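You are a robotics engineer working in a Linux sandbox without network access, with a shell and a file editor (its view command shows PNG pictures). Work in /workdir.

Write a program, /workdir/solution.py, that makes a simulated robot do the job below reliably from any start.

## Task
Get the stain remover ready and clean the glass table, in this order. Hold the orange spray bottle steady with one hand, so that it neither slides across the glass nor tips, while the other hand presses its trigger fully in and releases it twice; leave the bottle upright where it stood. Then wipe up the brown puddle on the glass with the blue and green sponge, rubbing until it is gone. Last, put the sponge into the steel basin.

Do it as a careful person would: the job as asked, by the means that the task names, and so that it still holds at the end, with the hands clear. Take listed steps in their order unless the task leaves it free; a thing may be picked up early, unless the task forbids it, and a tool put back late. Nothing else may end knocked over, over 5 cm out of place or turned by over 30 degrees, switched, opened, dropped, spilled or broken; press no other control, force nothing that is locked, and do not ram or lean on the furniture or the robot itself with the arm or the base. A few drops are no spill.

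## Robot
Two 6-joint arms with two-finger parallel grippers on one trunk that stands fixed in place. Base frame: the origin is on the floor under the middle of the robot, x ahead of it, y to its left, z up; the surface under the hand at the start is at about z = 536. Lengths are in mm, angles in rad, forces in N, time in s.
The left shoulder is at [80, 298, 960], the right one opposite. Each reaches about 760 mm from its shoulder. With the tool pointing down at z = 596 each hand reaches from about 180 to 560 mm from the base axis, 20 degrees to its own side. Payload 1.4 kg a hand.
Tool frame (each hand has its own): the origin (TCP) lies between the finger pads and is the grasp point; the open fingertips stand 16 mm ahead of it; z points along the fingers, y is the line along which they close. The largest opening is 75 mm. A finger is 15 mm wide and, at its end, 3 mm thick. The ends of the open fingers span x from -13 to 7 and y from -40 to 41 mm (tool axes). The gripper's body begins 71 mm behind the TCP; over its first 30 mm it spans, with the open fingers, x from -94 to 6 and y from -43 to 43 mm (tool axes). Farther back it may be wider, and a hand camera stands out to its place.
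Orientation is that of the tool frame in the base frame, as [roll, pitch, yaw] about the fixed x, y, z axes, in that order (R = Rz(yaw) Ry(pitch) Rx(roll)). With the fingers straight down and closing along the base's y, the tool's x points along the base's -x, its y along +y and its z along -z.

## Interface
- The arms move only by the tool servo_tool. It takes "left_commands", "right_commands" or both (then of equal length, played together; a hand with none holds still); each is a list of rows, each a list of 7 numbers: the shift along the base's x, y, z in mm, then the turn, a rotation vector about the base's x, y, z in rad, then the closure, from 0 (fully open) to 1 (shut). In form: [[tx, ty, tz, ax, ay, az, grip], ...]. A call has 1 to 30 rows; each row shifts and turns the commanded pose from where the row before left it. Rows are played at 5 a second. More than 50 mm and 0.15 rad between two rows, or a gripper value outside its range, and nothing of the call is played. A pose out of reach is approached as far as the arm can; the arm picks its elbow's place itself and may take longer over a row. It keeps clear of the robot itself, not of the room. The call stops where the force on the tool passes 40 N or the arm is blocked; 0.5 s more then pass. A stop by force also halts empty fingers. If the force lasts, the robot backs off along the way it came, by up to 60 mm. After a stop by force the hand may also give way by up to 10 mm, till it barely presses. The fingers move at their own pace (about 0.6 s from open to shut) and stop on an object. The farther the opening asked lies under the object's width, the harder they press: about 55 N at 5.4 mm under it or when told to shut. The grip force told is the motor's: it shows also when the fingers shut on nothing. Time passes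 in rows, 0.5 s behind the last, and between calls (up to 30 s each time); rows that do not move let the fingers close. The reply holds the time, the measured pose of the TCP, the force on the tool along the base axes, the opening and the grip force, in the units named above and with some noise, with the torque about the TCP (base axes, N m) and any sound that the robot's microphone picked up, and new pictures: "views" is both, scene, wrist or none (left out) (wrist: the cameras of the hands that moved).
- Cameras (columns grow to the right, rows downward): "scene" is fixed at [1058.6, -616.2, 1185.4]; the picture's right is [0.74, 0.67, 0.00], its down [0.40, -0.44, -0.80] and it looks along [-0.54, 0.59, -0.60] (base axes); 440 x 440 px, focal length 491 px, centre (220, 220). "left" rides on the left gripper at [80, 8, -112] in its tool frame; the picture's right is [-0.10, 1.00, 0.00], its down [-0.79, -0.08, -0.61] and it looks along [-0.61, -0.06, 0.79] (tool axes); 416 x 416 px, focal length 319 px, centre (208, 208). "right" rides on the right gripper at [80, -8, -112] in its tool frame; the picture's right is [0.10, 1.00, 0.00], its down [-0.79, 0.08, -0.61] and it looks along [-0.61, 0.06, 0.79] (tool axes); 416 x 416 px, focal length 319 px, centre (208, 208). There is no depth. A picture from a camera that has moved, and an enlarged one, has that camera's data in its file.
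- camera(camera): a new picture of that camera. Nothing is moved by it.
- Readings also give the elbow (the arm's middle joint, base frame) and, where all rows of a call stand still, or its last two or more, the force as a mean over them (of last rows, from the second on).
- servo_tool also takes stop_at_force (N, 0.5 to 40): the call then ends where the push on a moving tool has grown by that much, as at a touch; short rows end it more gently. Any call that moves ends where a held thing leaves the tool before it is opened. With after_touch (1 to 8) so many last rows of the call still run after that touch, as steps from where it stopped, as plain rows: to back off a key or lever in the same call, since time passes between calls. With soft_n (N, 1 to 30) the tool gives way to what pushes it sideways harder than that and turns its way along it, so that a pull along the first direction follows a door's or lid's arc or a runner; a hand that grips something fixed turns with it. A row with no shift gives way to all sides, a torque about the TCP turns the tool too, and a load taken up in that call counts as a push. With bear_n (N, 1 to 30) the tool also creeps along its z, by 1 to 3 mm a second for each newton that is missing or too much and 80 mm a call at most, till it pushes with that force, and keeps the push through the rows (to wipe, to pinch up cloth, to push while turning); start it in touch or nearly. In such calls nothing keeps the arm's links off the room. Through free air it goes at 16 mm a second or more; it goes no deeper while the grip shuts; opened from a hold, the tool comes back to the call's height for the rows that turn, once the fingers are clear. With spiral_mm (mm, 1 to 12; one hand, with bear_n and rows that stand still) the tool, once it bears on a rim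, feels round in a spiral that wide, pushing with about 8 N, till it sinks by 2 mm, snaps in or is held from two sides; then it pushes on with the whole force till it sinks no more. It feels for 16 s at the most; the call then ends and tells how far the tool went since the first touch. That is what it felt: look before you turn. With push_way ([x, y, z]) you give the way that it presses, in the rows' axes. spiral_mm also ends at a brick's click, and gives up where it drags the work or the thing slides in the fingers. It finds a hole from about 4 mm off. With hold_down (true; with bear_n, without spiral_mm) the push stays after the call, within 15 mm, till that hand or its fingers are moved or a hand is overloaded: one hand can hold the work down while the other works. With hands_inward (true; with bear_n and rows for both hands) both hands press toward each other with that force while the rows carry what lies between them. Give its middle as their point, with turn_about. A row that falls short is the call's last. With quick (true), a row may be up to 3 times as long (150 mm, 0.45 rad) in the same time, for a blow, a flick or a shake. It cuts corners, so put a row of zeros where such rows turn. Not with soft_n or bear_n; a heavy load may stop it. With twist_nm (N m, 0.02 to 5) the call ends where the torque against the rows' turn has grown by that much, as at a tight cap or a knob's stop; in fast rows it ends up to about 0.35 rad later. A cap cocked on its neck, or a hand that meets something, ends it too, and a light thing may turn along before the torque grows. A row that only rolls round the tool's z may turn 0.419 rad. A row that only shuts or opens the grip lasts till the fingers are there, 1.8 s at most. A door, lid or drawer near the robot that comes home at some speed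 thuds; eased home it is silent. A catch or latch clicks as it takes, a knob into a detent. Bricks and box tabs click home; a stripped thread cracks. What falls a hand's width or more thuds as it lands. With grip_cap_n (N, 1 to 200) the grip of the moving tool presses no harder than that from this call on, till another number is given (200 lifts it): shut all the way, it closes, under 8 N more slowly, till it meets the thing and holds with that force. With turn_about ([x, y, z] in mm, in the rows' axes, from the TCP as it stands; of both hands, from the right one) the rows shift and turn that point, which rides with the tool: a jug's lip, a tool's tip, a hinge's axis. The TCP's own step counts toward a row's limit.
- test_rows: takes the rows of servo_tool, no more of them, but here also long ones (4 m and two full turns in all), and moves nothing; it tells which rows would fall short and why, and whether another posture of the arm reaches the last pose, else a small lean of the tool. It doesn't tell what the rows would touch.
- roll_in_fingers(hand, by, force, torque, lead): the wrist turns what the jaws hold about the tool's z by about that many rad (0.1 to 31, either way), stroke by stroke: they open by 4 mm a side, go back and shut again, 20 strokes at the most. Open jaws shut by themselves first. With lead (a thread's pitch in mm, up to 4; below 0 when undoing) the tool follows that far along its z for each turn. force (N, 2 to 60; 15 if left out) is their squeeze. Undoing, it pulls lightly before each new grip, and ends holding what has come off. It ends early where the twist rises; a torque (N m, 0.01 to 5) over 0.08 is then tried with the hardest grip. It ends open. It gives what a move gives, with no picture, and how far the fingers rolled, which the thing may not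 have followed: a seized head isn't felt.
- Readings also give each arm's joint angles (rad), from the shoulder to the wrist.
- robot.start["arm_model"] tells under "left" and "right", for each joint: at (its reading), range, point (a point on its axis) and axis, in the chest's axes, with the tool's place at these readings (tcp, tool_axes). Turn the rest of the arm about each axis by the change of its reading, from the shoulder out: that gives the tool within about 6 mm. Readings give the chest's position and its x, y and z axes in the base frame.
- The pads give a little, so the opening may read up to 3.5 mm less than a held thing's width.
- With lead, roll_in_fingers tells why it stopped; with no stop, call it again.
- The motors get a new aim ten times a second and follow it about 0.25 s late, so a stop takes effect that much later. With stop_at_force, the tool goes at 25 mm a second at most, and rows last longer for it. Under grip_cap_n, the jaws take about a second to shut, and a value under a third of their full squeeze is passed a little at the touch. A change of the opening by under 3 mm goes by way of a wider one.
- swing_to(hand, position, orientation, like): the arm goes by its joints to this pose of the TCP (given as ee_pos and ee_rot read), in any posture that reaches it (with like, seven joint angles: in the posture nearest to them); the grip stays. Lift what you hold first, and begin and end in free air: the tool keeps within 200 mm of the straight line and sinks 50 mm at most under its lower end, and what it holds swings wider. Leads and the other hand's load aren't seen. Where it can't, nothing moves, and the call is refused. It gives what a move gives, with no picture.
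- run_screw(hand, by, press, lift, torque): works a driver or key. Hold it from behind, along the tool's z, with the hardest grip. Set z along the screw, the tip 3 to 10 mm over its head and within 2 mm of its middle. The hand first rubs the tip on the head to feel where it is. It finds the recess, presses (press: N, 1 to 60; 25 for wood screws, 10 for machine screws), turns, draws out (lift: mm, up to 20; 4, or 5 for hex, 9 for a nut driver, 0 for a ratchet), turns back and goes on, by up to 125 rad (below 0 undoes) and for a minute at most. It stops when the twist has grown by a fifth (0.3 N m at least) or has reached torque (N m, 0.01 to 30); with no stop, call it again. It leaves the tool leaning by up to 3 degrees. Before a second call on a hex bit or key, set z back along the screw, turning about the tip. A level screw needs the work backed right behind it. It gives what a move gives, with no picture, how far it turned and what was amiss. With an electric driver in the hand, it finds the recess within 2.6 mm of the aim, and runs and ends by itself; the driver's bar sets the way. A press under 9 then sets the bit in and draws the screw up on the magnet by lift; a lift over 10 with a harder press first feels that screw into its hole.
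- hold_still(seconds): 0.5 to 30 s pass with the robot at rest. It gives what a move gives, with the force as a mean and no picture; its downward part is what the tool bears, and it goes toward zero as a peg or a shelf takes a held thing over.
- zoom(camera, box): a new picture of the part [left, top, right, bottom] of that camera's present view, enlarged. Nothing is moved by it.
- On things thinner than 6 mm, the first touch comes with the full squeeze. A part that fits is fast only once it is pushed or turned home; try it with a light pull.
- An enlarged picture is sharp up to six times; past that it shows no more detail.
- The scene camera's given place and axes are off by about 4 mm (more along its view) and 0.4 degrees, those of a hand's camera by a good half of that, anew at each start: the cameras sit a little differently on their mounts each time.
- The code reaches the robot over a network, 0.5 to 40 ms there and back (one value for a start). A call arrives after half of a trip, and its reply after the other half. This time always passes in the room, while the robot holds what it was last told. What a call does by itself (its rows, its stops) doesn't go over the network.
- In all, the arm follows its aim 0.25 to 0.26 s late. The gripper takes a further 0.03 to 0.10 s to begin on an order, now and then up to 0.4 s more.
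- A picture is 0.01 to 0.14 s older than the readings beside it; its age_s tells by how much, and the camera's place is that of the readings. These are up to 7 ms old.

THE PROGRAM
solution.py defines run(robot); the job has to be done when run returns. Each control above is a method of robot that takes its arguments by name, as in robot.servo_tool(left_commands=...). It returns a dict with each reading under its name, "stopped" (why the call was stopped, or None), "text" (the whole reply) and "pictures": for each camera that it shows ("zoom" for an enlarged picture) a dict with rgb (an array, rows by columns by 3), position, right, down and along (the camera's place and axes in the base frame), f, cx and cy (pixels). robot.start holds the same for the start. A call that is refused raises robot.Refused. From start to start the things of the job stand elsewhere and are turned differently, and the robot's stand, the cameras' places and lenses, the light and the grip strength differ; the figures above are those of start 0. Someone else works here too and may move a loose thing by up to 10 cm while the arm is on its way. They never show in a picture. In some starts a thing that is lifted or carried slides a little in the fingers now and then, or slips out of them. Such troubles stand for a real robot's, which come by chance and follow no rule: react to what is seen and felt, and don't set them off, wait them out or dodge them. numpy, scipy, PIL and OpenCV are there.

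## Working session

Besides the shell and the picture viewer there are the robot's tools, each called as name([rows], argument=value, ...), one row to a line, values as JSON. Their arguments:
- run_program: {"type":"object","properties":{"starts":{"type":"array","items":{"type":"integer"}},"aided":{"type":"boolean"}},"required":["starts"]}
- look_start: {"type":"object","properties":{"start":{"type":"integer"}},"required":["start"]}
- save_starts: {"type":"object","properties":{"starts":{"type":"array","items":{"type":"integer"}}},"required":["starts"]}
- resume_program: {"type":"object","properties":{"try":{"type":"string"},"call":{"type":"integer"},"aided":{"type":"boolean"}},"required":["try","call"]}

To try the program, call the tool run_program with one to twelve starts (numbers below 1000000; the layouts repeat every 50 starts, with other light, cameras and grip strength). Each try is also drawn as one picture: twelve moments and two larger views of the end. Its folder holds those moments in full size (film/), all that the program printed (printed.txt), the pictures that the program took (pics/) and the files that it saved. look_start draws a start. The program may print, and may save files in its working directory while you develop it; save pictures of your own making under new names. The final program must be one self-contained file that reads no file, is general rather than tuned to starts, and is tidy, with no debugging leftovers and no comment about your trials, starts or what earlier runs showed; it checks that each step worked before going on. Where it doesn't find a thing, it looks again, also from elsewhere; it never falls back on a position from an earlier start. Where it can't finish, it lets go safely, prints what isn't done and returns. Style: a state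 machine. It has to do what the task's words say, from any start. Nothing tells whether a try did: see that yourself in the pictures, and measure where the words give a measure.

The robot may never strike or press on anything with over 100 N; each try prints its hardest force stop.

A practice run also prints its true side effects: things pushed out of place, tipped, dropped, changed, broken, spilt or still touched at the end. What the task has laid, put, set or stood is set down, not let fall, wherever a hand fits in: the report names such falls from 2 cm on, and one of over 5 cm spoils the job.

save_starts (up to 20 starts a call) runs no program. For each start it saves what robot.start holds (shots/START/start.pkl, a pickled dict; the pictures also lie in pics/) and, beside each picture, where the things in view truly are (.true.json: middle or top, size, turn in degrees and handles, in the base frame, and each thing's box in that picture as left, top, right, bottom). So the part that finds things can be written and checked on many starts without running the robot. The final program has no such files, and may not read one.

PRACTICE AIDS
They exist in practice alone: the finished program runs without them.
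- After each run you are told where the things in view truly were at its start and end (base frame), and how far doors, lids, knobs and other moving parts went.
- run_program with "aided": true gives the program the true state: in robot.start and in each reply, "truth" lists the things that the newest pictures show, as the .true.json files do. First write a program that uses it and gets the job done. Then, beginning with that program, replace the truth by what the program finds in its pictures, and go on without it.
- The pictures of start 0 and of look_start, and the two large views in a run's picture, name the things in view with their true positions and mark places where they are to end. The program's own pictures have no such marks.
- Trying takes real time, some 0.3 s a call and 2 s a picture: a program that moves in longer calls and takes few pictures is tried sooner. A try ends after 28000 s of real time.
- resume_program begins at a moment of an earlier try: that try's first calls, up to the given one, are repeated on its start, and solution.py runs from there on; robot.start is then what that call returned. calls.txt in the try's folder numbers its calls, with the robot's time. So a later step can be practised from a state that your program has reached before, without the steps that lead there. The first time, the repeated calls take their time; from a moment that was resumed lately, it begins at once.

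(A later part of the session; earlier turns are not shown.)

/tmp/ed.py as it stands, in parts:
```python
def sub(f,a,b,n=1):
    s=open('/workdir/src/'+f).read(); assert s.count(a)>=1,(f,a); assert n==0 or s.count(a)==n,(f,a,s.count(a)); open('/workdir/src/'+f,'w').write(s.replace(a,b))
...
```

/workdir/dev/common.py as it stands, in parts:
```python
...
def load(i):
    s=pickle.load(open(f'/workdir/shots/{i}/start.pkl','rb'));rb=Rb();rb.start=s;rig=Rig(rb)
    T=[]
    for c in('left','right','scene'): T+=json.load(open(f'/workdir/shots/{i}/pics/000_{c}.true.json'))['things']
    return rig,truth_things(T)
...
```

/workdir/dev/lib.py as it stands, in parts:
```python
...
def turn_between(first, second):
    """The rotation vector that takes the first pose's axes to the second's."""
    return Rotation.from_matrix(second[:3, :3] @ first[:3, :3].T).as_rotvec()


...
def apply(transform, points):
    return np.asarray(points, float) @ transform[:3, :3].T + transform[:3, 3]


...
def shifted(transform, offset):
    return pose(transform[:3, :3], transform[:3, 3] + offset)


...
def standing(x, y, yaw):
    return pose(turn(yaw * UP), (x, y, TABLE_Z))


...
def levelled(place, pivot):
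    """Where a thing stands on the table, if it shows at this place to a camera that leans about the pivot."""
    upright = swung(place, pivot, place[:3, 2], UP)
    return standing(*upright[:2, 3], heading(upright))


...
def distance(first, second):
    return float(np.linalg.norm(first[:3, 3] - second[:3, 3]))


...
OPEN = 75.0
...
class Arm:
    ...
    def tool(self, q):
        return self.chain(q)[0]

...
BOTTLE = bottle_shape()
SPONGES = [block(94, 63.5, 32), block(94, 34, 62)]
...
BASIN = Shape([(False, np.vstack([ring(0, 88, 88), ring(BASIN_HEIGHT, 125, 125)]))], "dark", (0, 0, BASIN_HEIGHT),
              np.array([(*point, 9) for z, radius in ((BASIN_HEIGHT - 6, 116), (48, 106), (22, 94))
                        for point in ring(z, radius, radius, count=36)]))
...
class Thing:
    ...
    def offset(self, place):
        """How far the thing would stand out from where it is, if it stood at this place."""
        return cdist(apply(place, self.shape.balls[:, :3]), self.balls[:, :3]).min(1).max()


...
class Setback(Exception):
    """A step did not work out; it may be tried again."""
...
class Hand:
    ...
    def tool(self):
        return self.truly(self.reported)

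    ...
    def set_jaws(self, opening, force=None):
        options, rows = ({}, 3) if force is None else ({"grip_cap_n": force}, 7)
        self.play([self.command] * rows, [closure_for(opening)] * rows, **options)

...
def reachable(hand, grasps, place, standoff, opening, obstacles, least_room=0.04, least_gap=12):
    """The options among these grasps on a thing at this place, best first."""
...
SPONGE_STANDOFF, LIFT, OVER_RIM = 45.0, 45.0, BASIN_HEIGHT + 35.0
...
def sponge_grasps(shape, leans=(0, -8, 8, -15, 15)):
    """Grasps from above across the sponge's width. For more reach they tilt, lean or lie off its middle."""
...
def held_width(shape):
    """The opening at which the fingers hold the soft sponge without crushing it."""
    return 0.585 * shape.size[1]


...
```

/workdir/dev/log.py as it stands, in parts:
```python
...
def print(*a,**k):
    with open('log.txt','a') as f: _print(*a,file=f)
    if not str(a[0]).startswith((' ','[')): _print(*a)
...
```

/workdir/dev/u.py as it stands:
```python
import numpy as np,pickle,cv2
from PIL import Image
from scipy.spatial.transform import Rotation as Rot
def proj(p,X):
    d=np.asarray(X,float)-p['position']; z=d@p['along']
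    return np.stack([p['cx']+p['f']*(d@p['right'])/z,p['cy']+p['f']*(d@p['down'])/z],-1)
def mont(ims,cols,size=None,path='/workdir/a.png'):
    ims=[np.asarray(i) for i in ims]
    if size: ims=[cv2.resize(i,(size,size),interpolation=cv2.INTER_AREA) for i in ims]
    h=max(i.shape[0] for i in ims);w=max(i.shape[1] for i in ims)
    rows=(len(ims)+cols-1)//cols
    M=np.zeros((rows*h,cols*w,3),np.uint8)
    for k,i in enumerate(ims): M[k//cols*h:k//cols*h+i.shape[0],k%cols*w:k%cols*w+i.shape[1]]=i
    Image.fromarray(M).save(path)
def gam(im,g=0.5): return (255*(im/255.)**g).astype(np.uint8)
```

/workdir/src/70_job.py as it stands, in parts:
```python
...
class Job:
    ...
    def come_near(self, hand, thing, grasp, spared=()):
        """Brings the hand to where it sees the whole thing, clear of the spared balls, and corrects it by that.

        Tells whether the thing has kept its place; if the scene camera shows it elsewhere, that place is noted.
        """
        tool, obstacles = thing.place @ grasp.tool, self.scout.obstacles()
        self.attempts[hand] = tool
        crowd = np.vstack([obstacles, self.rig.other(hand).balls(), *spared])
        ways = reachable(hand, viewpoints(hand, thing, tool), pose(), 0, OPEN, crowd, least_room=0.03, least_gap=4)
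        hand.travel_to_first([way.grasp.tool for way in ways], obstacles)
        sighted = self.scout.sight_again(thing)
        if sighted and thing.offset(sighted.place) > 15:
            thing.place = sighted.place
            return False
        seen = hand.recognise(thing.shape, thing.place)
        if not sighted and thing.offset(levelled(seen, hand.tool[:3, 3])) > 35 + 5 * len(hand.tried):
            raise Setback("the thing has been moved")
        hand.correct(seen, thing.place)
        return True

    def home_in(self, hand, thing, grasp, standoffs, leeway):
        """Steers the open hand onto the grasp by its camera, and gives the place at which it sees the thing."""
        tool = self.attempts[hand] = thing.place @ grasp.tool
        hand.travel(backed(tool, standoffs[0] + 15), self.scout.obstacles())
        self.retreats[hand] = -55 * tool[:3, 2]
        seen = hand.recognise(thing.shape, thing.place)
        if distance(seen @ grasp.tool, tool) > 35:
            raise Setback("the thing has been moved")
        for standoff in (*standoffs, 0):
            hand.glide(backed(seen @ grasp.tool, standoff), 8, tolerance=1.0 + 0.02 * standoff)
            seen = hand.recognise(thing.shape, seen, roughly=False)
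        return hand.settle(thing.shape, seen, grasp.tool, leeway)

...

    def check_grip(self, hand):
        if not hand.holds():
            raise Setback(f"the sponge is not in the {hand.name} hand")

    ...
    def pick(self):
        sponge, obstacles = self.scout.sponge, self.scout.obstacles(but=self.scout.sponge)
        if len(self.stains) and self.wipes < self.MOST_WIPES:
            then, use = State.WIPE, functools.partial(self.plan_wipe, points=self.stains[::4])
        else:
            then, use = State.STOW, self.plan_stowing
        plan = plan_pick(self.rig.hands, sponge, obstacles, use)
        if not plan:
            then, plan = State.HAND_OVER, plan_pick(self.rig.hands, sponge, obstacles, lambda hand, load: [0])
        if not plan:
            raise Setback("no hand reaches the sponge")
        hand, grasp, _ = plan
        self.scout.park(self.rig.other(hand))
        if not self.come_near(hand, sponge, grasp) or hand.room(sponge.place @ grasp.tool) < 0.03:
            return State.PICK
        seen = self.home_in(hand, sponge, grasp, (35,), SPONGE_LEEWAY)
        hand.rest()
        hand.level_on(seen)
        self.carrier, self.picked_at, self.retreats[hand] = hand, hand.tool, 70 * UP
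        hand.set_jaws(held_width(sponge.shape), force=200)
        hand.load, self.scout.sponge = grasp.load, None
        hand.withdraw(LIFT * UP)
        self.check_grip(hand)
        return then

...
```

```bash
cd /workdir; cat dev/fault.py dev/log.py dev/common.py /tmp/ed.py; cat src/30_vision*
```

```text
# ---- DEV FAULTS
_FAULTS=FAULTS_HERE
_done=set()
def _rng(job): return np.random.default_rng(int(abs(job.rig.robot.start['left_ee_pos'][0]*1000+job.rig.robot.start['right_ee_pos'][1]*77)))
def _once(n):
    if n in _FAULTS and n not in _done: _done.add(n);return True
def _moved(job,thing,lo=45,hi=100):
    r=_rng(job)
    for _ in range(100):
        a=r.uniform(0,6.28);d=r.uniform(lo,hi)*np.array([np.cos(a),np.sin(a),0])
        P=shifted(thing.place@pose(turn(r.uniform(-.3,.3)*UP)),d)
        if 350<P[0,3]<640 and gaps(placed(P,thing.shape.balls),job.scout.obstacles(but=thing)).min()>25: break
    print('FAULT belief shifted by',d);return P,d
def _after(name,fault,act):
    f=getattr(Job,name)
    def g(self,*a,**k):
        r=f(self,*a,**k)
        if fault in _FAULTS and fault not in _done and act(self,r,*a) is not False: _done.add(fault)
        return r
    setattr(Job,name,g)
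def _b(job,r): job.scout.bottle.place=_moved(job,job.scout.bottle)[0]
_after('survey','bottle',_b)
def _s(job,r): job.scout.sponge.place=_moved(job,job.scout.sponge)[0]
_after('find_puddle','sponge',_s)
def _bl(job,r):
    if r is not State.HOLD: return False
    P,d=_moved(job,job.scout.bottle,25,70)
    for h in job.rig.hands:
        with contextlib.suppress(Setback): h.travel(shifted(h.tool,d),job.scout.obstacles())
    job.scout.bottle.place=P
_after('aim','bottle_late',_bl)
def _sl(job,r,hand,thing,*a):
    if thing is not job.scout.sponge or not r: return False
    P,d=_moved(job,thing,25,90)
    with contextlib.suppress(Setback): hand.travel(shifted(hand.tool,d),job.scout.obstacles())
    thing.place=P
_after('come_near','sponge_late',_sl)
def _ba(job,r):
    if r is not State.STOW: return False
    job.scout.basin=Thing(BASIN,_moved(job,job.scout.basin,40,90)[0])
_after('pick','basin',_ba)
def _drop(hand):
    print('FAULT drop at',hand.tool[:3,3]);c=hand.closure;n=hand.name+'_commands'
    hand.rig.call('servo_tool',**{n:[[0]*6+[0]]*4})
    if hand.tool[2,3]<TABLE_Z+50:
        hand.rig.call('servo_tool',**{n:[[0,0,20,0,0,0,0]]*3});hand.command=hand.reported
    hand.rig.call('servo_tool',**{n:[[0]*6+[c]]*4})
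    raise Setback('the held thing left the tool (faked)')
_fo2=Hand.follow
_state=[None]
def _st(name):
    f=getattr(Job,name)
    def g(self): _state[0]=name;return f(self)
    setattr(Job,name,g)
for _n in('wipe','hand_over','stow','pick','survey'): _st(_n)
def follow(self,path,closures=None,touching=False,**k):
    if self.load and len(path)>7:
        if _once(f"drop_{_state[0]}{'_rub' if touching else ''}"):
            _fo2(self,path[:len(path)//2],None,touching,**k);_drop(self)
        if _once(f"stop_{_state[0]}{'_rub' if touching else ''}"):
            _fo2(self,path[:len(path)//2],None,touching,**k);raise Setback('stopped (faked)')
    return _fo2(self,path,closures,touching,**k)
Hand.follow=follow


# ---- DEV LOGGING
import time as _t
np.set_printoptions(suppress=True,precision=1,linewidth=220)
_T={};_N=[0];_TRACK=[False];_print=print;_LOG=[]
def print(*a,**k):
    with open('log.txt','a') as f: _print(*a,file=f)
    if not str(a[0]).startswith((' ','[')): _print(*a)
def _truth():
    T=_T;o={}
    if 'small spray bottle' in T:
        b=T['small spray bottle'];B=standing(*b['centre'][:2],np.radians(b['yaw']+180));o['bottle']=shifted(B,-8.3*B[:3,0])
    if 'sponge' in T:
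        k=np.array(T['sponge']['corners']);e=max((k[1]-k[0],k[2]-k[1]),key=lambda e:np.linalg.norm(e[:2]));o['sponge']=raised(standing(*T['sponge']['centre'][:2],np.arctan2(e[1],e[0])),T['sponge']['centre'][2]-552)
    if 'steel basin' in T: o['basin']=standing(*T['steel basin']['centre'][:2],0)
    return o
_call=Rig.call
def call(self,control,**a):
    _N[0]+=1
    r=_call(self,control,**a)
    for t in r.get('truth') or []: _T[t['name']]=t
    if r.get('stopped'): print('   ! call',_N[0],r['stopped'][:150])
    for l in r['text'].split('\n'):
        if 'short' in l or (a.get('bear_n') and not re.match(r'(left|right)_|chest|time|\w+ joints',l)): print('   ! text',_N[0],control,l[:220])
    if _TRACK[0] and control=='servo_tool' and self.robot.start.get('truth'):
        h=self.left if 'left_commands' in a else self.right
        if _TRACK[0](h):
            for t in self.robot.camera(camera=h.name).get('truth') or []: _T[t['name']]=t
            b=_T['small spray bottle'];n=h.name
            print(f"       ~{_N[0]} {n} rows{len(a[n+'_commands'])} B{b['centre']} {b['yaw']} {b['tilt']} trig{_T.get('small spray bottle trigger',{}).get('now')} open{h.opening} {h.squeeze} L{r['left_ee_pos']} {r['left_contact_force']} R{r['right_ee_pos']} {r['right_contact_force']}")
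    if control=='servo_tool':
        for n in('left','right'):
            if n+'_commands' in a:
                rows=np.array(a[n+'_commands'])
                with open('moves.txt','a') as f: _print(_N[0],n,len(rows),'sum',rows[:,:3].sum(0),np.degrees(rows[:,3:6].sum(0)),'from',getattr(self,n).command[:3,3],'pos',r[n+'_ee_pos'],'rot',r[n+'_ee_rot'],'q',r[n+'_joint angles'],'F',r[n+'_contact_force'],r[n+'_opening'],r[n+'_grip_force'],r['stopped'] or '',file=f)
        if r.get('stopped') and 'left the tool' not in r['stopped']: self.robot.camera(camera='scene')
    if r.get('sound'): print('   ! sound',_N[0],r['sound'])
    return r
Rig.call=call
def _wrap(name):
    f=getattr(Job,name)
    def g(self,*a,**k):
        print(f"[{_N[0]}] t={self.rig.reading['time']:.0f} {name}",flush=True)
        try: return f(self,*a,**k)
        finally:
            T=_truth();row=''
            for n in('bottle','basin','sponge'):
                th=getattr(self.scout,n)
                if th and n in T and name in('survey','release','hand_over','stow','verify','take_hold'): row+=f" {n} {th.place[:2,3]} err{(th.place-T[n])[:2,3]} {np.degrees((heading(th.place)-heading(T[n])+th.shape.period/2)%th.shape.period-th.shape.period/2):.0f}d"
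            b=_T.get('small spray bottle')
            if b and name in('survey','take_hold','reach_trigger','pump','release','wipe','verify'): row+=f" B{b['centre']} {b['yaw']} {b['tilt']}"
            if name=='take_hold' and self.holder: row+=f" holder {self.holder.name} {self.holder.opening} {self.holder.squeeze}"
            if name in('find_puddle','inspect') and self.stains is not None: row+=f" stains {len(self.stains)*4} {self.stains.mean(0) if len(self.stains) else ''}"
            if name in('pick','wipe') and self.carrier: row+=f" {self.carrier.name} {self.carrier.opening} {self.carrier.squeeze} shift{self.carrier.shift} twist{np.degrees(Rotation.from_matrix(self.carrier.twist).as_rotvec())}"
            if row: print('  ',row)
    setattr(Job,name,g)
for n in 'survey aim take_hold reach_trigger pump release find_puddle pick wipe hand_over inspect stow verify'.split(): _wrap(n)
import pickle as _pk
_fit=fit_shape;_F=[];_R=[]
def fit_shape(*a,**k):
    r=_fit(*a,**k)
    if a[0].girths: _F.append((r,a[0],a[1]))
    return r
_rec=Hand.recognise
def recognise(self,shape,guess,view=None,roughly=True):
    _F.clear()
    try: return _rec(self,shape,guess,view,roughly)
    finally:
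        if _F:
            (p,f),sh,v=max(_F,key=lambda r:r[0][1]);T=_truth().get('bottle' if shape is BOTTLE else 'sponge')
            print(f"     [{_N[0]}] see {self.name} {shape.tint} {[round(r[0][1],2) for r in _F]} c{cover(sh,v,p):.2f} d{apply(p,sh.middle)-apply(guess,sh.middle)} r{np.degrees(turn_between(guess,p))} rel{(np.linalg.inv(p)@self.tool)[:3,3]} sh{self.shift} tw{np.degrees(Rotation.from_matrix(self.twist).as_rotvec())}")
            _pk.dump(dict(colour=v.colour.astype(np.uint8),seen=v.seen>0,place=v.place,focal=v.focal,centre=v.centre,guess=guess,fit=p,score=f,tint=shape.tint,roughly=roughly,tool=self.tool,reported=self.reported,q=self.q,truth=T,hand=self.name),open(f'see_{_N[0]:03d}.pkl','wb'))
Hand.recognise=recognise
_fot=fit_on_table
def fit_on_table(shape,view,spot):
    r=_fot(shape,view,spot);print(f"     [{_N[0]}] fit {shape.tint} {shape.size[2]:.0f} {'scene' if view.fixed else 'hand'} {r[0].place[:2,3]} {r[1]:.2f}");return r
_fr=find_rim
def find_rim(view):
    r=_fr(view);print(f"     [{_N[0]}] rim {r[0].place[:2,3]} {r[1]:.2f}");return r
_wt=Job.work_trigger
def work_trigger(self,*w):
    _wt(self,*w)
    if self.rig.robot.start.get('truth') and not _TRACK[0]: self.rig.call('camera',camera='scene')
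    print('     trigger',self.presser.opening,self.presser.squeeze,round(self.pinch.released,1),round(self.pinch.pressed,1),_T.get('small spray bottle trigger',{}).get('now'),_T.get('small spray bottle',{}).get('centre'))
Job.work_trigger=work_trigger
_lo=Scout.look_over
def look_over(self,p):
    print('     lookout for',len(p),'points');return _lo(self,p)
Scout.look_over=look_over
_sj=Hand.set_jaws
def set_jaws(self,o,force=None):
    tr=getattr(self,'_rel',None)
    _sj(self,o,force)
Hand.set_jaws=set_jaws
_sd=Job.set_down
def set_down(self,hand,tool):
    g=hand.load.grasp;P=tool@np.linalg.inv(g)
    if self.rig.robot.start.get('truth'):
        self.rig.call('camera',camera=hand.name);print('     held sponge: believed',apply(hand.tool@np.linalg.inv(g),(0,0,16)),'true',_T['sponge']['centre'])
    print('     set down at',apply(P,(0,0,16)),'tip',round(np.degrees(np.arccos(min(1,P[2,2])))),'gap',round(gaps(hand.arm.balls(hand.arm.solve(tool)[0]),self.scout.basin.balls).min()))
    _sd(self,hand,tool)
Job.set_down=set_down
_pw=Job.plan_wipe
def _plan_wipe(self,hand,load,points):
    r=_pw(self,hand,load,points)
    if hand.load and r: print('     wipe plan',len(points),'covered',round(r[1].mean(),3),'rows',len(r[0]))
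    return r
Job.plan_wipe=_plan_wipe

def _desc(p):
    a=p.across*(1,-np.sign(p.tool[1,2]),1);z=p.tool[:3,2]*(1,-np.sign(p.tool[1,2]),1)
    M=np.column_stack([a,-z,np.cross(a,-z)]);r,sl,sw=Rotation.from_matrix(M).as_euler('yxz',degrees=True);r,sw=-r,-sw
    m=-45/(p.merit+abs(r)/12+(sw/15)**2+abs(sl)/30)
    return f"({np.sign(p.tool[2,0]):+.0f},{sl:3.0f},{sw:3.0f},{r:3.0f}) m{m:4.1f}"
_hi=Job.home_in
def home_in(self,hand,thing,grasp,*a,**k):
    T=thing.place@grasp.tool
    print('     home',hand.name,grasp.tool[:3,3],'z',grasp.tool[:3,2].round(2).tolist(),_desc(grasp) if isinstance(grasp,Pinch) else '',f"room{hand.room(T):.2f} gap{gaps(hand.arm.balls(hand.arm.solve(T)[0]),self.rig.other(hand).balls()).min():.0f}")
    seen=_hi(self,hand,thing,grasp,*a,**k)
    print('     miss',apply(np.linalg.inv(seen@grasp.tool),hand.tool[:3,3]),np.degrees(turn_between(seen@grasp.tool,hand.tool)))
    return seen
Job.home_in=home_in
_fo=Hand.follow
def follow(self,path,closures=None,touching=False,**k):
    if not(self.load and touching and len(path)>12 and self.rig.robot.start.get('truth') and _WIPETRACK): return _fo(self,path,closures,touching,**k)
    for i in range(0,len(path),4):
        _fo(self,path[i:i+4],None,True,**k);self.rig.look(_truth()['bottle'][:3,3]+140*UP,170)
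        P=self.tool@np.linalg.inv(self.load.grasp);T=_truth();b=_T['small spray bottle']
        sb=Thing(self.load.shape,T['sponge']);d=cdist(apply(T['sponge'],np.vstack([ring(10,47,31.7,8,64)])),apply(T['bottle'],ring(10,40.8,25.9,2.6,64))).min()
        e=T['sponge'][:3,3]-P[:3,3]
        print(f"       wipe err base{e} own{P[:3,:3].T@e} yaw{np.degrees((heading(T['sponge'])-heading(P)+np.pi/2)%np.pi-np.pi/2):.0f} dist {d:.0f} [{_N[0]}] handgap {(g:=gaps(placed(T['bottle'],BOTTLE.balls),np.delete(self.balls(),range(26,26+len(self.load.balls)),0)+[*e,0])).min():.0f}#{g.argmin()} B{b['centre']} {b['yaw']} F{self.rig.reading[self.name+'_contact_force']}")
Hand.follow=follow
_WIPETRACK=False
from lib import *
from u import *
import pickle,json,time
np.set_printoptions(suppress=True,precision=0,linewidth=200)
class Rb: pass
def fakezoom(p,pt,half):
    v=View(p);c=v.project(pt);r=half*v.focal/v.depth(pt);k=220/r
    M=np.array([[k,0,220-k*(c[0]-.5)-.5],[0,k,220-k*(c[1]-.5)-.5]]);q=dict(p);q['rgb']=cv2.warpAffine(p['rgb'],M,(440,440),flags=cv2.INTER_CUBIC)
    q['f']=p['f']*k;q['cx']=220+k*(p['cx']-c[0]);q['cy']=220+k*(p['cy']-c[1]);return q
def truth_things(T):
    T={t['name']:t for t in T};o={}
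    if 'small spray bottle' in T:
        b=T['small spray bottle'];B=standing(*b['centre'][:2],np.radians(b['yaw']+180));o['bottle']=Thing(BOTTLE,shifted(B,-8.3*B[:3,0]))
    if 'sponge' in T:
        k=np.array(T['sponge']['corners']);e=max((k[1]-k[0],k[2]-k[1]),key=lambda e:np.linalg.norm(e[:2]));o['sponge']=Thing(SPONGES[0],standing(*T['sponge']['centre'][:2],np.arctan2(e[1],e[0])))
    if 'steel basin' in T: o['basin']=Thing(BASIN,standing(*T['steel basin']['centre'][:2],0))
    return o
def load(i):
    s=pickle.load(open(f'/workdir/shots/{i}/start.pkl','rb'));rb=Rb();rb.start=s;rig=Rig(rb)
    T=[]
    for c in('left','right','scene'): T+=json.load(open(f'/workdir/shots/{i}/pics/000_{c}.true.json'))['things']
    return rig,truth_things(T)
def pic(path):
    j=json.load(open(path[:-4]+'.json'));j['rgb']=np.array(Image.open(path).convert('RGB'));return j
def draw(rgb,v,shape,places):
    im=gam(np.asarray(rgb),.75).copy()
    for P,c in zip(places,((0,255,255),(255,0,255),(255,255,0))):
        for u in v.project(apply(P,outline(shape,v,P,3)[0])): cv2.circle(im,tuple(np.floor(u).astype(int).tolist()),0,c,-1)
    return im
def sub(f,a,b,n=1):
    s=open('/workdir/src/'+f).read(); assert s.count(a)>=1,(f,a); assert n==0 or s.count(a)==n,(f,a,s.count(a)); open('/workdir/src/'+f,'w').write(s.replace(a,b))
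def between(f,a,b,new):
    s=open('/workdir/src/'+f).read(); i=s.index(a); j=s.index(b,i); open('/workdir/src/'+f,'w').write(s[:i]+new+s[j:])
# --------------------------------------------------------------------------- pictures

class Camera:
    """A pinhole camera; its place has the picture's right, its down and the line of sight as axes."""

    def __init__(self, picture):
        axes = np.array([picture["right"], picture["down"], picture["along"]], float).T
        self.place = pose(axes, picture["position"])
        self.focal = picture["f"]
        self.centre = np.array([picture["cx"], picture["cy"]], float)
        self.size = np.array(np.shape(picture["rgb"])[1::-1])

    @property
    def origin(self):
        return self.place[:3, 3]

    @property
    def axes(self):
        return self.place[:3, :3].T

    def depth(self, points):
        return (np.asarray(points, float) - self.origin) @ self.axes[2]

    def project(self, points):
        local = (np.asarray(points, float) - self.origin) @ self.axes.T
        return self.centre + self.focal * local[..., :2] / np.maximum(local[..., 2:], 1.0)

    def ray(self, pixel):
        return np.append((pixel - self.centre) / self.focal, 1.0) @ self.axes

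    def on_level(self, point, height):
        """Where the line of sight through this point meets the height."""
        ray = point - self.origin
        return self.origin + ray * (height - self.origin[2]) / ray[2]

    def would_show(self, points, balls):
        pixels = self.project(points)
        return ((pixels > 12) & (pixels < self.size - 12)).all(1) & unblocked(self.origin, points, balls)
< truncated lines 271-279 >
....float32), (0, 0), 0.8)
        overexposed = ramp(raw.max(2, keepdims=True), 190, 245)
        self.colour = raw / np.float32(cast) ** (1 - overexposed)
        self.seen = np.ones(self.colour.shape[:2], np.float32)
        red, green, blue = cv2.split(self.colour)
        self.tints = {
            "orange": ramp(excess(red, green), 0.10, 0.22),
            "blue-green": ramp(excess(np.maximum(green, blue), red), 0.09, 0.20),
            "dark": 4 * ramp(-np.log(red + green + blue + 30), -7.0, -3.4),
        }

    def shows(self, points):
        return (self.sample(self.seen, self.project(points)) > 0.99) & (self.depth(points) > 20)

    def sample(self, image, pixels):
        """The image at these pixels (any array of pairs); zero outside it."""
        flat = (np.asarray(pixels).reshape(-1, 2) - 0.5).astype(np.float32)
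        count, width = len(flat), 1024
        grid = np.resize(flat, (count // width + 1, width, 2))
        values = cv2.remap(image, grid, None, cv2.INTER_LINEAR).reshape(-1, *image.shape[2:])
        return values[:count].reshape(np.shape(pixels)[:-1] + image.shape[2:])

    def hull(self, points):
        pixels = self.project(points)
        index = cv2.convexHull(pixels.astype(np.float32), returnPoints=False)[:, 0]
        return index, pixels[index]

    def paint(self, canvas, points, value):
        """Fills the points' hull on a canvas of the picture's size, or one with an even border round that."""
        border = (len(canvas) - len(self.seen)) / 2
        corners = np.clip(self.hull(points)[1] + border - 0.5, -20000, 20000)
        cv2.fillConvexPoly(canvas, np.round(corners * 16).astype(np.int32), value, cv2.LINE_8, 4)

    def hide(self, place, solids, margin):
        """Marks what these convex solids cover, and a margin (rad) around it, as not seen."""
        hidden = np.zeros(self.seen.shape, np.uint8)
        for corners in solids:
            if self.depth(apply(place, corners)).min() > 5:
                self.paint(hidden, apply(place, corners), 1)
        self.seen[grown(hidden, margin * self.focal) > 0] = 0

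    def hide_balls(self, balls):
        for *centre, radius in balls:
            depth = self.depth(centre)
            if depth > radius + 5:
                pixel = np.round(self.project(centre)).astype(int)
                cv2.circle(self.seen, tuple(map(int, pixel)), int(self.focal * (radius + 4) / depth), 0, -1)


def grown(mask, radius):
    return cv2.dilate(mask, disc(radius))


def disc(radius):
    return cv2.getStructuringElement(cv2.MORPH_ELLIPSE, (2 * int(radius) + 1,) * 2)


def colour_cast(greys):
    """The camera's cast, from its colours of something that is mostly grey."""
    greys = np.reshape(greys, (-1, 3)) + 1.0
    return np.median(greys / greys.mean(1, keepdims=True), 0)


def excess(first, second):
    return (first - second) / (first + second + 12)


def ramp(values, low, high):
    return np.clip((values - low) / (high - low), 0, 1).astype(np.float32)


def hand_solids(opening):
    """Convex pieces of the fingers and the palm, in the tool frame."""
    levels = [(16, -5, 0, 3), (-20, -35, 2, 8), (-40, -55, 3, 17), (-58, -94, 4, 27), (-72, -94, 4, 27)]
    solids = [np.array([(x, s * (opening / 2 + y), z) for z, far, inner, outer in pair
                        for x in (far, 7) for y in (inner, outer)], float)
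              for pair in itertools.pairwise(levels) for s in (-1, 1)]
    return solids + [np.array(list(itertools.product((-94, 7), (-66, 66), (-64, -92))), float)]


# --------------------------------------------------------------------------- shapes and their fit

def ring(z, a, b, power=2.0, count=32):
    steps = np.linspace(0, 2 * np.pi, count, endpoint=False)
    cos, sin = np.cos(steps), np.sin(steps)
    return np.column_stack([a * np.sign(cos) * np.abs(cos) ** (2 / power),
                            b * np.sign(sin) * np.abs(sin) ** (2 / power), np.full(count, float(z))])


def tube(radius, low, high):
    return np.vstack([ring(low, radius, radius, count=24), ring(high, radius, radius, count=24)])


def slab(profile, half_width):
    return np.array([(x, y, z) for x, z in profile for y in (-half_width, half_width)], float)


def rounded_slab(profile, half_width, radius):
    profile = np.array(profile, float)
    edges = np.roll(profile, -1, 0) - profile
    after = np.column_stack([-edges[:, 1], edges[:, 0]]) / np.linalg.norm(edges, axis=1)[:, None]
    after *= np.sign((profile.mean(0) - profile[0]) @ after[0])
    before = np.roll(after, 1, 0)
    inward = (after + before) / (1 + (after * before).sum(1))[:, None]
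    return np.vstack([slab(profile + a * radius * inward, half_width - b * radius)
                      for a, b in ((0, 1), (0.3, 0.3), (1, 0))])


@dataclass
class Shape:
    """A thing as convex parts (tinted or not, corners), standing on its origin.

    `girths` are (half width surely inside, half width surely outside, height) and `period` is the turn after
    which it looks the same. The first `lower` parts lie behind the untinted ones when it is seen from above.
    """

    parts: list
    tint: str
    middle: tuple
    balls: np.ndarray = None
    girths: tuple = ()
    period: float = 2 * np.pi
    lower: int = 0

    @property
    def solids(self):
        return [corners for _, corners in self.parts]

    @property
    def size(self):
        return np.ptp(np.vstack(self.solids), axis=0)


def bottle_shape():
    """The spray bottle, with its nozzle toward +x."""
    body = np.vstack([ring(0, 39, 24.4, 2.6), ring(3.5, 40.8, 25.9, 2.6), ring(74, 40.8, 25.9, 2.6),
                      ring(83.5, 39.5, 23, 2.7), ring(126.5, 17.5, 16.6, 2.3), ring(136.3, 13.5, 13.5)])
    orange = [body, tube(13.5, 135, 163), tube(16.4, 161.7, 179.5), tube(11.2, 179, 195),
              slab([(44, 206), (57.5, 206), (57.5, 220.6), (44, 220.6)], 7.4),
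              slab([(30, 202), (39.4, 202), (46.6, 174.5), (39.7, 174.5)], 6.1),
              slab([(38.5, 155), (43.6, 155), (46.6, 174.5), (39.7, 174.5)], 6.1)]
    crown = [(-19.7, 188.7), (-32, 213.1), (-23.7, 220.1)]
    head = [rounded_slab(crown + [(43.5, 223.7), (43.5, 202.4), (14.2, 192.8)], 12, 2.6),
            rounded_slab([(-19.7, 188.7), (-33.8, 178.4), (-40.1, 183.6)] + crown[1:], 12, 2.6)]
    balls = [(x, 0, z, 29) for x in (-15, 15) for z in (18, 45, 72)]
    balls += [(0, 0, 102, 29), (0, 0, 135, 17), (0, 0, 168, 18), (42, 0, 165, 11), (38, 0, 190, 12),
              (-30, 0, 192, 16), (-18, 0, 208, 18), (5, 0, 208, 19), (28, 0, 211, 18), (48, 0, 213, 13)]
    return Shape([(True, part) for part in orange] + [(False, part) for part in head],
                 "orange", (0, 0, 150), np.array(balls, float),
                 girths=((18, 55, 10), (18, 55, 50), (16, 52, 80), (12, 45, 100), (8, 36, 120), (6, 30, 145)), lower=3)


def block(length, width, height):
    """The sponge, lying on a face of this length and width."""
    corner = np.linspace(0, np.pi / 2, 5)
    solid = np.array([(a * (length / 2 - 7 + radius * np.cos(t)), b * (width / 2 - 7 + radius * np.sin(t)), z)
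                      for z, radius in ((0, 6), (2, 7), (height - 2, 7), (height, 6))
                      for a in (-1, 1) for b in (-1, 1) for t in corner])
    balls = list(itertools.product(*(np.linspace(15 - size / 2, size / 2 - 15, round(size / 30)) + shift
                                     for size, shift in ((length, 0), (width, 0), (height, height / 2))), [19]))
    return Shape([(True, solid)], "blue-green", (0, 0, height / 2), np.array(balls, float),
                 girths=tuple((width / 3, 66, z) for z in (0, height / 2, height)), period=np.pi)


def fingers_shape(opening):
    """The ends of both fingers, in the tool frame."""
    levels = [(14.9, -3.1, 6, 0, 2.1), (13, -6.9, 7, 0, 2.3), (-8, -25.1, 7, 0.6, 5.8), (-28, -42, 7, 2, 12.1)]
    return Shape([(True, np.array([(x, s * (opening / 2 + y), z) for z, far, near, inner, outer in pair
                                   for x in (far, near) for y in (inner, outer)], float))
                  for pair in itertools.pairwise(levels) for s in (-1, 1)], "dark", (0, 0, 0))


BOTTLE = bottle_shape()
SPONGES = [block(94, 63.5, 32), block(94, 34, 62)]
BASIN_RADIUS, BASIN_HEIGHT, BASIN_FLOOR = 120.0, 77.0, 3.0
BASIN = Shape([(False, np.vstack([ring(0, 88, 88), ring(BASIN_HEIGHT, 125, 125)]))], "dark", (0, 0, BASIN_HEIGHT),
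              np.array([(*point, 9) for z, radius in ((BASIN_HEIGHT - 6, 116), (48, 106), (22, 94))
                        for point in ring(z, radius, radius, count=36)]))


@dataclass
class Thing:
    shape: Shape
    place: np.ndarray

    @property
    def middle(self):
        return apply(self.place, self.shape.middle)

    @property
    def balls(self):
        return placed(self.place, self.shape.balls)

    def offset(self, place):
        """How far the thing would stand out from where it is, if it stood at this place."""
        return cdist(apply(place, self.shape.balls[:, :3]), self.balls[:, :3]).min(1).max()


def silhouette(view, place, parts):
    mask = np.zeros(view.seen.shape, np.uint8)
    for _, corners in parts:
        view.paint(mask, apply(place, corners), 1)
    return mask.astype(np.float32)


def tinted_area(shape, view, place, border=0):
    """Where the shape's tint shows, with nearer parts painted over farther ones."""
    mask = np.zeros(np.add(view.seen.shape, 2 * border), np.uint8)
    for tint, corners in sorted(shape.parts, key=lambda part: -view.depth(apply(place, part[1].mean(0)))):
        view.paint(mask, apply(place, corners), int(tint))
    return mask.astype(np.float32)


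def cover(shape, view, place):
    """How well the tinted parts and the tint close to them cover each other, from 0 to 1."""
    mask = tinted_area(shape, view, place)
    grow = 2 * int(15 * view.focal / max(view.depth(place[:3, 3]), 50)) + 1
    near = cv2.dilate(mask, np.ones((grow, grow), np.uint8)) * view.seen
    tint = view.tints[shape.tint]
    whole = np.maximum(tint, mask) * near + 0.3 * mask * (1 - view.seen)
    return float((tint * mask * near).sum() / whole.sum().clip(1))


def outline(shape, view, place, spacing=4.0):
    """Points of the shape (own frame) on its visible outline, their normals in the picture, and their kind.

    The kind is 1 where the tint lies inside, -1 where it lies outside and 0 for an edge without it.
    """
    points, normals, tinted = [], [], []
    for tint, corners in shape.parts:
        index, pixels = view.hull(apply(place, corners))
        edges = np.roll(pixels, -1, 0) - pixels
        lengths = np.linalg.norm(edges, axis=1) + 1e-9
        marks = np.concatenate([[0], np.cumsum(lengths)])
        along = np.arange(spacing / 2, marks[-1], max(spacing, marks[-1] / 400))
        k = np.searchsorted(marks, along, "right") - 1
        share = ((along - marks[k]) / lengths[k])[:, None]
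        points.append(corners[index[k]] * (1 - share) + corners[np.roll(index, -1)[k]] * share)
        normals.append(np.column_stack([edges[k, 1], -edges[k, 0]]) / lengths[k, None])
        tinted.append(np.full(len(k), tint))
    points, normals, tinted = np.vstack(points), np.vstack(normals), np.concatenate(tinted)
    probes = view.project(apply(place, points))[:, None] + np.array([-4, 2.5, 5])[:, None] * normals[:, None]

    def beside(parts):
        return view.sample(silhouette(view, place, parts), probes[:, 1:])

    keep, kinds = beside(shape.parts).max(1) < 0.3, tinted.astype(int)
    lower, upper = shape.parts[:shape.lower], shape.parts[shape.lower:]
    if lower and apply(np.linalg.inv(place), view.origin)[2] > points[:, 2].max():
        over = ~tinted & (beside(lower).min(1) > 0.7) & (beside(upper).max(1) < 0.3)
        keep, kinds[over] = keep | over, -1
    keep &= view.sample(view.seen, probes).min(1) > 0.99
    return points[keep], normals[keep], kinds[keep]


def find_edges(view, tint, pixels, normals, kinds, reach):
    """How far along each normal the picture's edge lies, and how sure that is."""
    steps = np.arange(-reach - 2, reach + 2.1, 0.5)
    line = pixels[:, None] + steps[None, :, None] * normals[:, None]
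    tone, colour = view.sample(view.tints[tint], line), view.sample(view.colour, line)
    seen = view.sample(view.seen, line) > 0.99
    contrast = np.linalg.norm(colour[:, 2:-6] - colour[:, 6:-2], axis=2) / 60
    drop = np.clip(kinds[:, None] * (tone[:, :-8] - tone[:, 8:]), 0, 1) * np.sqrt(contrast)
    strength = np.where(kinds[:, None] != 0, drop, contrast) * (seen[:, :-8] & seen[:, 8:])
    strength *= np.exp(-0.5 * (steps[4:-4] / reach) ** 2)
    best = strength.max(1)
    return steps[4:-4][strength.argmax(1)], np.clip(2 * best, 0, 1) * (best > 0.08)


def fit_shape(shape, view, guess, spread, reaches=(20, 14, 10, 7, 5, 4, 3, 3)):
    """Moves the guess till the shape's outline lies on the picture's edges.

    `spread` tells how far the guess may be off: three shifts (mm) and three turns (rad).
    Gives the place and a score up to 1 for how well outline and tint were found there.
    """
    pivot = apply(guess, shape.middle)
    state = np.zeros(6)

    def moved(change):
        rotation = turn(change[3:])
        return pose(rotation, pivot + change[:3] - rotation @ pivot) @ guess

    found = 0.0
    for reach in reaches:
        place = moved(state * spread)
        points, normals, kinds = outline(shape, view, place)
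        tinted = kinds != 0
        if tinted.sum() < 15:
            return guess, 0.0
        pixels = view.project(apply(place, points))
        offsets, weights = find_edges(view, shape.tint, pixels, normals, kinds, reach)
        found = float(np.mean(((np.abs(offsets) < 2) & (weights > 0))[tinted]))
        weights = weights * np.where(tinted, 1.0, 0.7 * (reach <= 10))
        targets, scale = pixels + offsets[:, None] * normals, max(1.0, reach / 4)

        def misfit(trial):
            error = ((view.project(apply(moved(trial * spread), points)) - targets) * normals).sum(1) / scale
            return np.concatenate([0.5 * weights * error / (1 + error ** 2) ** 0.4, trial])

        state = least_squares(misfit, state, max_nfev=8).x
    place = moved(state * spread)
    return place, (found + cover(shape, view, place)) / 2 if shape.girths else found


def slide_onto(shape, view, guess, reach):
    """The guess swung about the camera, by up to `reach` pixels, onto the shape's tint."""
    border = 2 * int(reach / 2)
    mask = tinted_area(shape, view, guess, border)
    pattern = mask - 0.6 * cv2.dilate(mask, np.ones((25, 25), np.uint8)) * (1 - mask)
    image = (view.tints[shape.tint] - 0.25) * view.seen
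    halved = (cv2.resize(a, None, fx=0.5, fy=0.5, interpolation=cv2.INTER_AREA) for a in (pattern, image))
    offset = border - 2 * np.array(cv2.minMaxLoc(cv2.matchTemplate(*halved, cv2.TM_CCORR))[3])
    pixel = np.clip(view.project(apply(guess, shape.middle)), 0, view.size)
    return swung(guess, view.origin, view.ray(pixel), view.ray(pixel + offset))
```

```bash
cd /workdir; ls runs | tail -12; ls runs/049*/ | head -20; ls runs/049*/* | head -30; grep -h -A1 "^     home" runs/04[6-9]*/*/log.txt runs/05[01]*/*/log.txt 2>/dev/null | grep see | cut -c1-150 | head -100
```

```text
052_start56
052_start57
052_start58
052_start59
052_start60
052_start61
052_start62
052_start63
053_start101
053_start119
053_start59
053_start62
runs/049_start112/:
calls.txt
film
film.png
log.txt
moves.txt
pics
printed.txt
see_015.pkl
see_020.pkl
see_023.pkl
see_026.pkl
see_031.pkl
see_035.pkl
see_038.pkl
see_042.pkl
see_045.pkl
see_047.pkl
see_049.pkl
see_053.pkl
runs/049_start112/calls.txt
runs/049_start112/film.png
runs/049_start112/log.txt
runs/049_start112/moves.txt
runs/049_start112/printed.txt
runs/049_start112/see_015.pkl
runs/049_start112/see_020.pkl
runs/049_start112/see_023.pkl
runs/049_start112/see_026.pkl
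runs/049_start112/see_031.pkl
runs/049_start112/see_035.pkl
runs/049_start112/see_038.pkl
runs/049_start112/see_042.pkl
runs/049_start112/see_045.pkl
runs/049_start112/see_047.pkl
runs/049_start112/see_049.pkl
runs/049_start112/see_053.pkl
runs/049_start112/see_063.pkl
runs/049_start112/see_073.pkl
runs/049_start112/see_080.pkl
runs/049_start112/see_083.pkl
runs/049_start112/see_085.pkl
runs/049_start112/see_087.pkl
runs/049_start112/see_117.pkl
runs/049_start112/see_124.pkl
runs/049_start112/see_127.pkl
runs/049_start112/see_131.pkl
runs/049_start112/see_134.pkl
runs/049_start112/solution.py
runs/049_start113/calls.txt
```

```bash
cd /workdir/dev; cat ../src/[0-9]* > lib.py; cat > tmoved.py <<'E'
from common import *
import glob,re,os
rows=[]
for d in sorted(glob.glob('../runs/04[4-9]_*')+glob.glob('../runs/05[0-2]_*')):
    if not os.path.exists(d+'/log.txt'): continue
    L=open(d+'/log.txt').read().split('\n');st=''
    for i,l in enumerate(L):
        m=re.match(r'\[\d+\] t=\S+ (\w+)',l)
        if m: st=m[1]
        if l.startswith('     home'):
            for k in L[i+1:i+5]:
                m=re.match(r'\s+\[(\d+)\] see',k)
                if m:
                    s=pickle.load(open(f'{d}/see_{int(m[1]):03d}.pkl','rb'))
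                    sh=BOTTLE if s['tint']=='orange' else SPONGES[0]
                    off=Thing(sh,s['guess']).offset(levelled(s['fit'],s['tool'][:3,3]))
                    dm=np.linalg.norm(apply(s['fit'],sh.middle)-apply(s['guess'],sh.middle))
                    yaw=np.degrees(turn_between(s['guess'],s['fit']))
                    rows.append((d[8:],st,off,dm,*yaw));break
for st in('take_hold','reach_trigger','pick'):
    R=[r for r in rows if r[1]==st];A=np.array([r[2:] for r in R]);np.set_printoptions(precision=1)
    print(st,len(R),'pct',np.percentile(np.abs(A),[50,90],axis=0))
    for r in sorted(R,key=lambda r:-r[2])[:10]: print('   ',r[0],np.array(r[2:]))
E
python3 tmoved.py
```

```text
take_hold 76 pct [[ 3.2  4.8  0.5  0.5  0.5]
 [14.9 21.2  1.2  1.4  2. ]]
    052_start57 [51.7 40.2  0.3 -0.9 14.3]
    052_start56 [ 45.6  44.2   1.6  -0.6 -10.3]
    052_start62 [38.9 36.9  1.2  0.7 -7.1]
    052_start63 [36.1 50.3 -6.9 -4.2 -9.3]
    052_start59 [33.9 33.3 -0.2 -0.  -2.5]
    052_start61 [30.6 43.5 -2.5 -9.8 -6.9]
    052_start60 [27.4 27.8  0.1 -2.7 -5.5]
    052_start58 [15.8 23.9  2.4 -3.5  2.7]
    047_start25 [14.  17.3 -1.7 -2.9  1.5]
    046_start25 [14.  18.5 -2.1 -3.5  1.3]
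reach_trigger 69 pct [[2.8 3.9 0.4 0.4 0.5]
 [7.8 7.9 3.5 1.9 1.5]]
    045_start104 [10.2 10.2 -2.6 -1.6 -2. ]
    050_start54 [ 8.9  7.6 -3.8 -2.7 -3.5]
    052_start60 [ 8.6 10.8 -0.9 -0.4 -0.8]
    049_start116 [ 8.5  9.5  0.2 -0.1 -0.1]
    046_start22 [ 8.4  8.4  1.   0.4 -0.8]
    051_start116 [ 8.1  9.   0.2 -0.2  0.1]
    052_start59 [ 8.   7.3  0.2  0.7 -1.6]
    048_start22 [ 7.7  7.6  1.   0.2 -0.7]
    044_start22 [ 7.7  7.8  1.1  0.8 -0.7]
    047_start22 [ 7.6  7.6  1.   0.6 -0.6]
pick 106 pct [[1.9 2.  0.3 0.3 0.2]
 [3.7 4.6 1.2 0.9 0.4]]
    052_start61 [ 43.9  51.9  -9.   -9.  -13.6]
    052_start56 [ 41.3  50.8  11.3  -6.8 -10.8]
    052_start59 [36.8 37.8 -0.3 -1.7 -1. ]
    052_start58 [33.5 36.6  3.6  2.4 -0.5]
    052_start60 [33.  32.8  0.3 -0.4  9.2]
    052_start62 [26.  33.6 -7.  -5.6  6.9]
    052_start59 [ 8.6  5.9  3.1 -3.3  0.5]
    049_start114 [ 5.4  4.7 -3.1 -0.3  0.1]
    052_start58 [ 4.7  3.8 -0.4 -1.  -0.1]
    052_start61 [ 4.2  3.6  0.1  2.1 -0. ]
```

```bash
cd /workdir; grep -l "no hand reaches" runs/05[0-2]*/log.txt; for d in $(grep -l "no hand reaches" runs/05[0-2]*/log.txt); do echo $d; grep -B8 -m1 "no hand reaches" $d | cut -c1-220; grep FAULT $d; tail -5 $(dirname $d)/printed.txt | cut -c1-600; done
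```

```text
runs/052_start56/log.txt
runs/052_start57/log.txt
runs/052_start63/log.txt
runs/052_start56/log.txt
     [261] fit orange 224 scene [565.    4.1] 0.88
     [262] rim [ 736. -244.] 0.85
     [263] rim [ 736. -244.] 0.82
     [265] fit blue-green 32 scene [631.1 -83.7] 0.95
     [265] fit blue-green 62 scene [641.6 -79.8] 0.47
    bottle [565.    4.1] err[-0.7  1.8] -1d basin [ 736. -244.] err[-4.  0.] 0d sponge [631.1 -83.7] err[-0.9  1.3] -0d B[566.0, -6.0, 648.0] 92.0 0
[265] t=321 pick
    right 75.1 0.1 shift[ 1.5 -0.7 -2.3] twist[ 0.6 -1.3 -1.5]
Setback while picking up the sponge: no hand reaches the sponge
FAULT belief shifted by [-27.4 -33.8   0. ]
FAULT belief shifted by [-32.6 -40.2   0. ]
FAULT drop at [388.5 106.8 556.7]
FAULT drop at [629.3 -81.6 865.4]
Setback while picking up the sponge: no hand reaches the sponge
Setback while picking up the sponge: no hand reaches the sponge
Setback while picking up the sponge: no hand reaches the sponge
Setback while picking up the sponge: no hand reaches the sponge
Not done: the sponge is not in the basin.
runs/052_start57/log.txt
     [278] fit blue-green 62 scene [832.7 -24.5] 0.46
     [279] fit blue-green 32 scene [821.6  64.6] 0.46
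     [279] fit blue-green 62 scene [816.   52.4] 0.45
     [280] fit blue-green 32 scene [ 582.4 -126.8] 0.71
     [280] fit blue-green 62 scene [ 596.1 -125.4] 0.50
    bottle [521.8 -65.6] err[  6.5 -11.8] 1d basin [ 664. -282.] err[ 6. -6.] 0d sponge [ 582.4 -126.8] err[  6.4 -10.8] 1d B[520.0, -47.0, 648.0] -125.0 0
[280] t=348 pick
    right 75.1 0.0 shift[ 11.3 -24.4  -4.7] twist[-2.1 -0.3 -0.9]
Setback while picking up the sponge: no hand reaches the sponge
FAULT belief shifted by [ 22.4 -33.7   0. ]
FAULT belief shifted by [ 26.2 -39.4   0. ]
FAULT drop at [345.6  66.4 554.9]
FAULT drop at [ 569.5 -149.4  870.2]
Setback while picking up the sponge: no hand reaches the sponge
Setback while picking up the sponge: no hand reaches the sponge
Setback while picking up the sponge: no hand reaches the sponge
Setback while picking up the sponge: no hand reaches the sponge
Not done: the sponge is not in the basin.
runs/052_start63/log.txt
     [261] fit orange 224 scene [531.4 -77.4] 0.85
     [262] rim [ 676. -286.] 0.78
     [263] rim [ 676. -286.] 0.77
     [265] fit blue-green 32 scene [ 569. -155.] 0.69
     [265] fit blue-green 62 scene [ 589.  -133.5] 0.46
    bottle [531.4 -77.4] err[-1.6  4.1] 1d basin [ 676. -286.] err[1. 9.] 0d sponge [ 569. -155.] err[1. 6.] -0d B[526.0, -77.0, 648.0] -33.0 0
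[265] t=342 pick
    right 75.0 0.0 shift[-2.7 -1.8 -3.8] twist[ 2.1  0.  -1.2]
Setback while picking up the sponge: no hand reaches the sponge
FAULT belief shifted by [37.7 17.6  0. ]
FAULT belief shifted by [44.4 20.7  0. ]
FAULT drop at [380.8  62.5 555.8]
FAULT drop at [ 583.5 -134.6  870.1]
Setback while picking up the sponge: no hand reaches the sponge
Setback while picking up the sponge: no hand reaches the sponge
Setback while picking up the sponge: no hand reaches the sponge
Setback while picking up the sponge: no hand reaches the sponge
Not done: the sponge is not in the basin.
```

```bash
cd /workdir; PYTHONPATH=/tmp python3 - <<'E'
from ed import sub, between
sub('70_job.py','hand.set_jaws(held_width(sponge.shape), force=200)','hand.set_jaws(held_width(sponge.shape), force=18)')
sub('70_job.py','''        if not sighted and thing.offset(levelled(seen, hand.tool[:3, 3])) > 35 + 5 * len(hand.tried):
            raise Setback("the thing has been moved")
''','''        if not sighted:
            self.check_place(hand, thing, seen, 35)
''')
sub('70_job.py','''        if distance(seen @ grasp.tool, tool) > 35:
            raise Setback("the thing has been moved")
''','''        self.check_place(hand, thing, seen, 18)
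''')
sub('70_job.py','''    def check_grip(self, hand):
''','''    def check_place(self, hand, thing, seen, leeway):
        """Checks that the hand sees the thing near its place; with each attempt the arm itself may be farther off."""
        if thing.offset(levelled(seen, hand.tool[:3, 3])) > leeway + 4 * len(hand.tried):
            raise Setback("the thing has been moved")

    def check_grip(self, hand):
''')
E
cd dev; cat ../src/[0-9]* > lib.py; ls ../shots | tr '\n' ' '; cat > ttight.py <<'E'
from common import *
import lib
rig,T=load(6)
cases=[((632,-85),(566,-6,92),(740,-244)),((576,-116),(520,-47,-125),(658,-276)),((568,-161),(526,-77,-33),(675,-295))]
for s,b,ba in cases:
    B=standing(b[0],b[1],np.radians(b[2]+180));B=shifted(B,-8.3*B[:3,0])
    obs=np.vstack([Thing(BOTTLE,B).balls,Thing(BASIN,standing(*ba,0)).balls])
    for name,leans,gap in(('now',(0,-8,8,-15,15),12),('gap4',(0,-8,8,-15,15),4),('lean',(0,-8,8,-15,15,-25,25,-35,35),12),('both',(0,-8,8,-15,15,-25,25,-35,35),4)):
        r=[]
        for yaw in range(0,180,15):
            P=standing(*s,np.radians(yaw))
            r.append(sum(len(reachable(h,sponge_grasps(SPONGES[0],leans),P,SPONGE_STANDOFF,OPEN,obs,least_gap=gap)) for h in rig.hands))
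        print(s,name,r)
E
python3 ttight.py
```

```text
0 1 10 11 12 13 14 15 16 17 18 19 2 20 21 22 23 24 25 26 27 28 29 3 4 5 6 7 8 9 (632, -85) now [0, 0, 0, 0, 0, 0, 0, 0, 0, 0, 0, 0]
(632, -85) gap4 [0, 1, 0, 0, 1, 2, 0, 0, 0, 0, 0, 0]
(632, -85) lean [0, 0, 0, 0, 0, 1, 0, 3, 3, 4, 0, 1]
(632, -85) both [3, 1, 0, 0, 1, 6, 6, 11, 9, 6, 8, 4]
(576, -116) now [0, 0, 0, 0, 0, 0, 0, 1, 0, 0, 0, 0]
(576, -116) gap4 [0, 0, 0, 0, 0, 0, 0, 4, 3, 0, 0, 0]
(576, -116) lean [0, 0, 0, 0, 0, 0, 0, 4, 6, 0, 0, 0]
(576, -116) both [0, 0, 0, 0, 0, 0, 0, 18, 17, 2, 1, 0]
(568, -161) now [0, 0, 0, 0, 0, 0, 0, 1, 0, 0, 0, 0]
(568, -161) gap4 [0, 0, 0, 0, 0, 0, 0, 6, 9, 5, 1, 0]
(568, -161) lean [0, 0, 0, 0, 0, 0, 0, 6, 8, 3, 0, 0]
(568, -161) both [0, 0, 0, 0, 0, 4, 8, 28, 31, 13, 5, 0]
```

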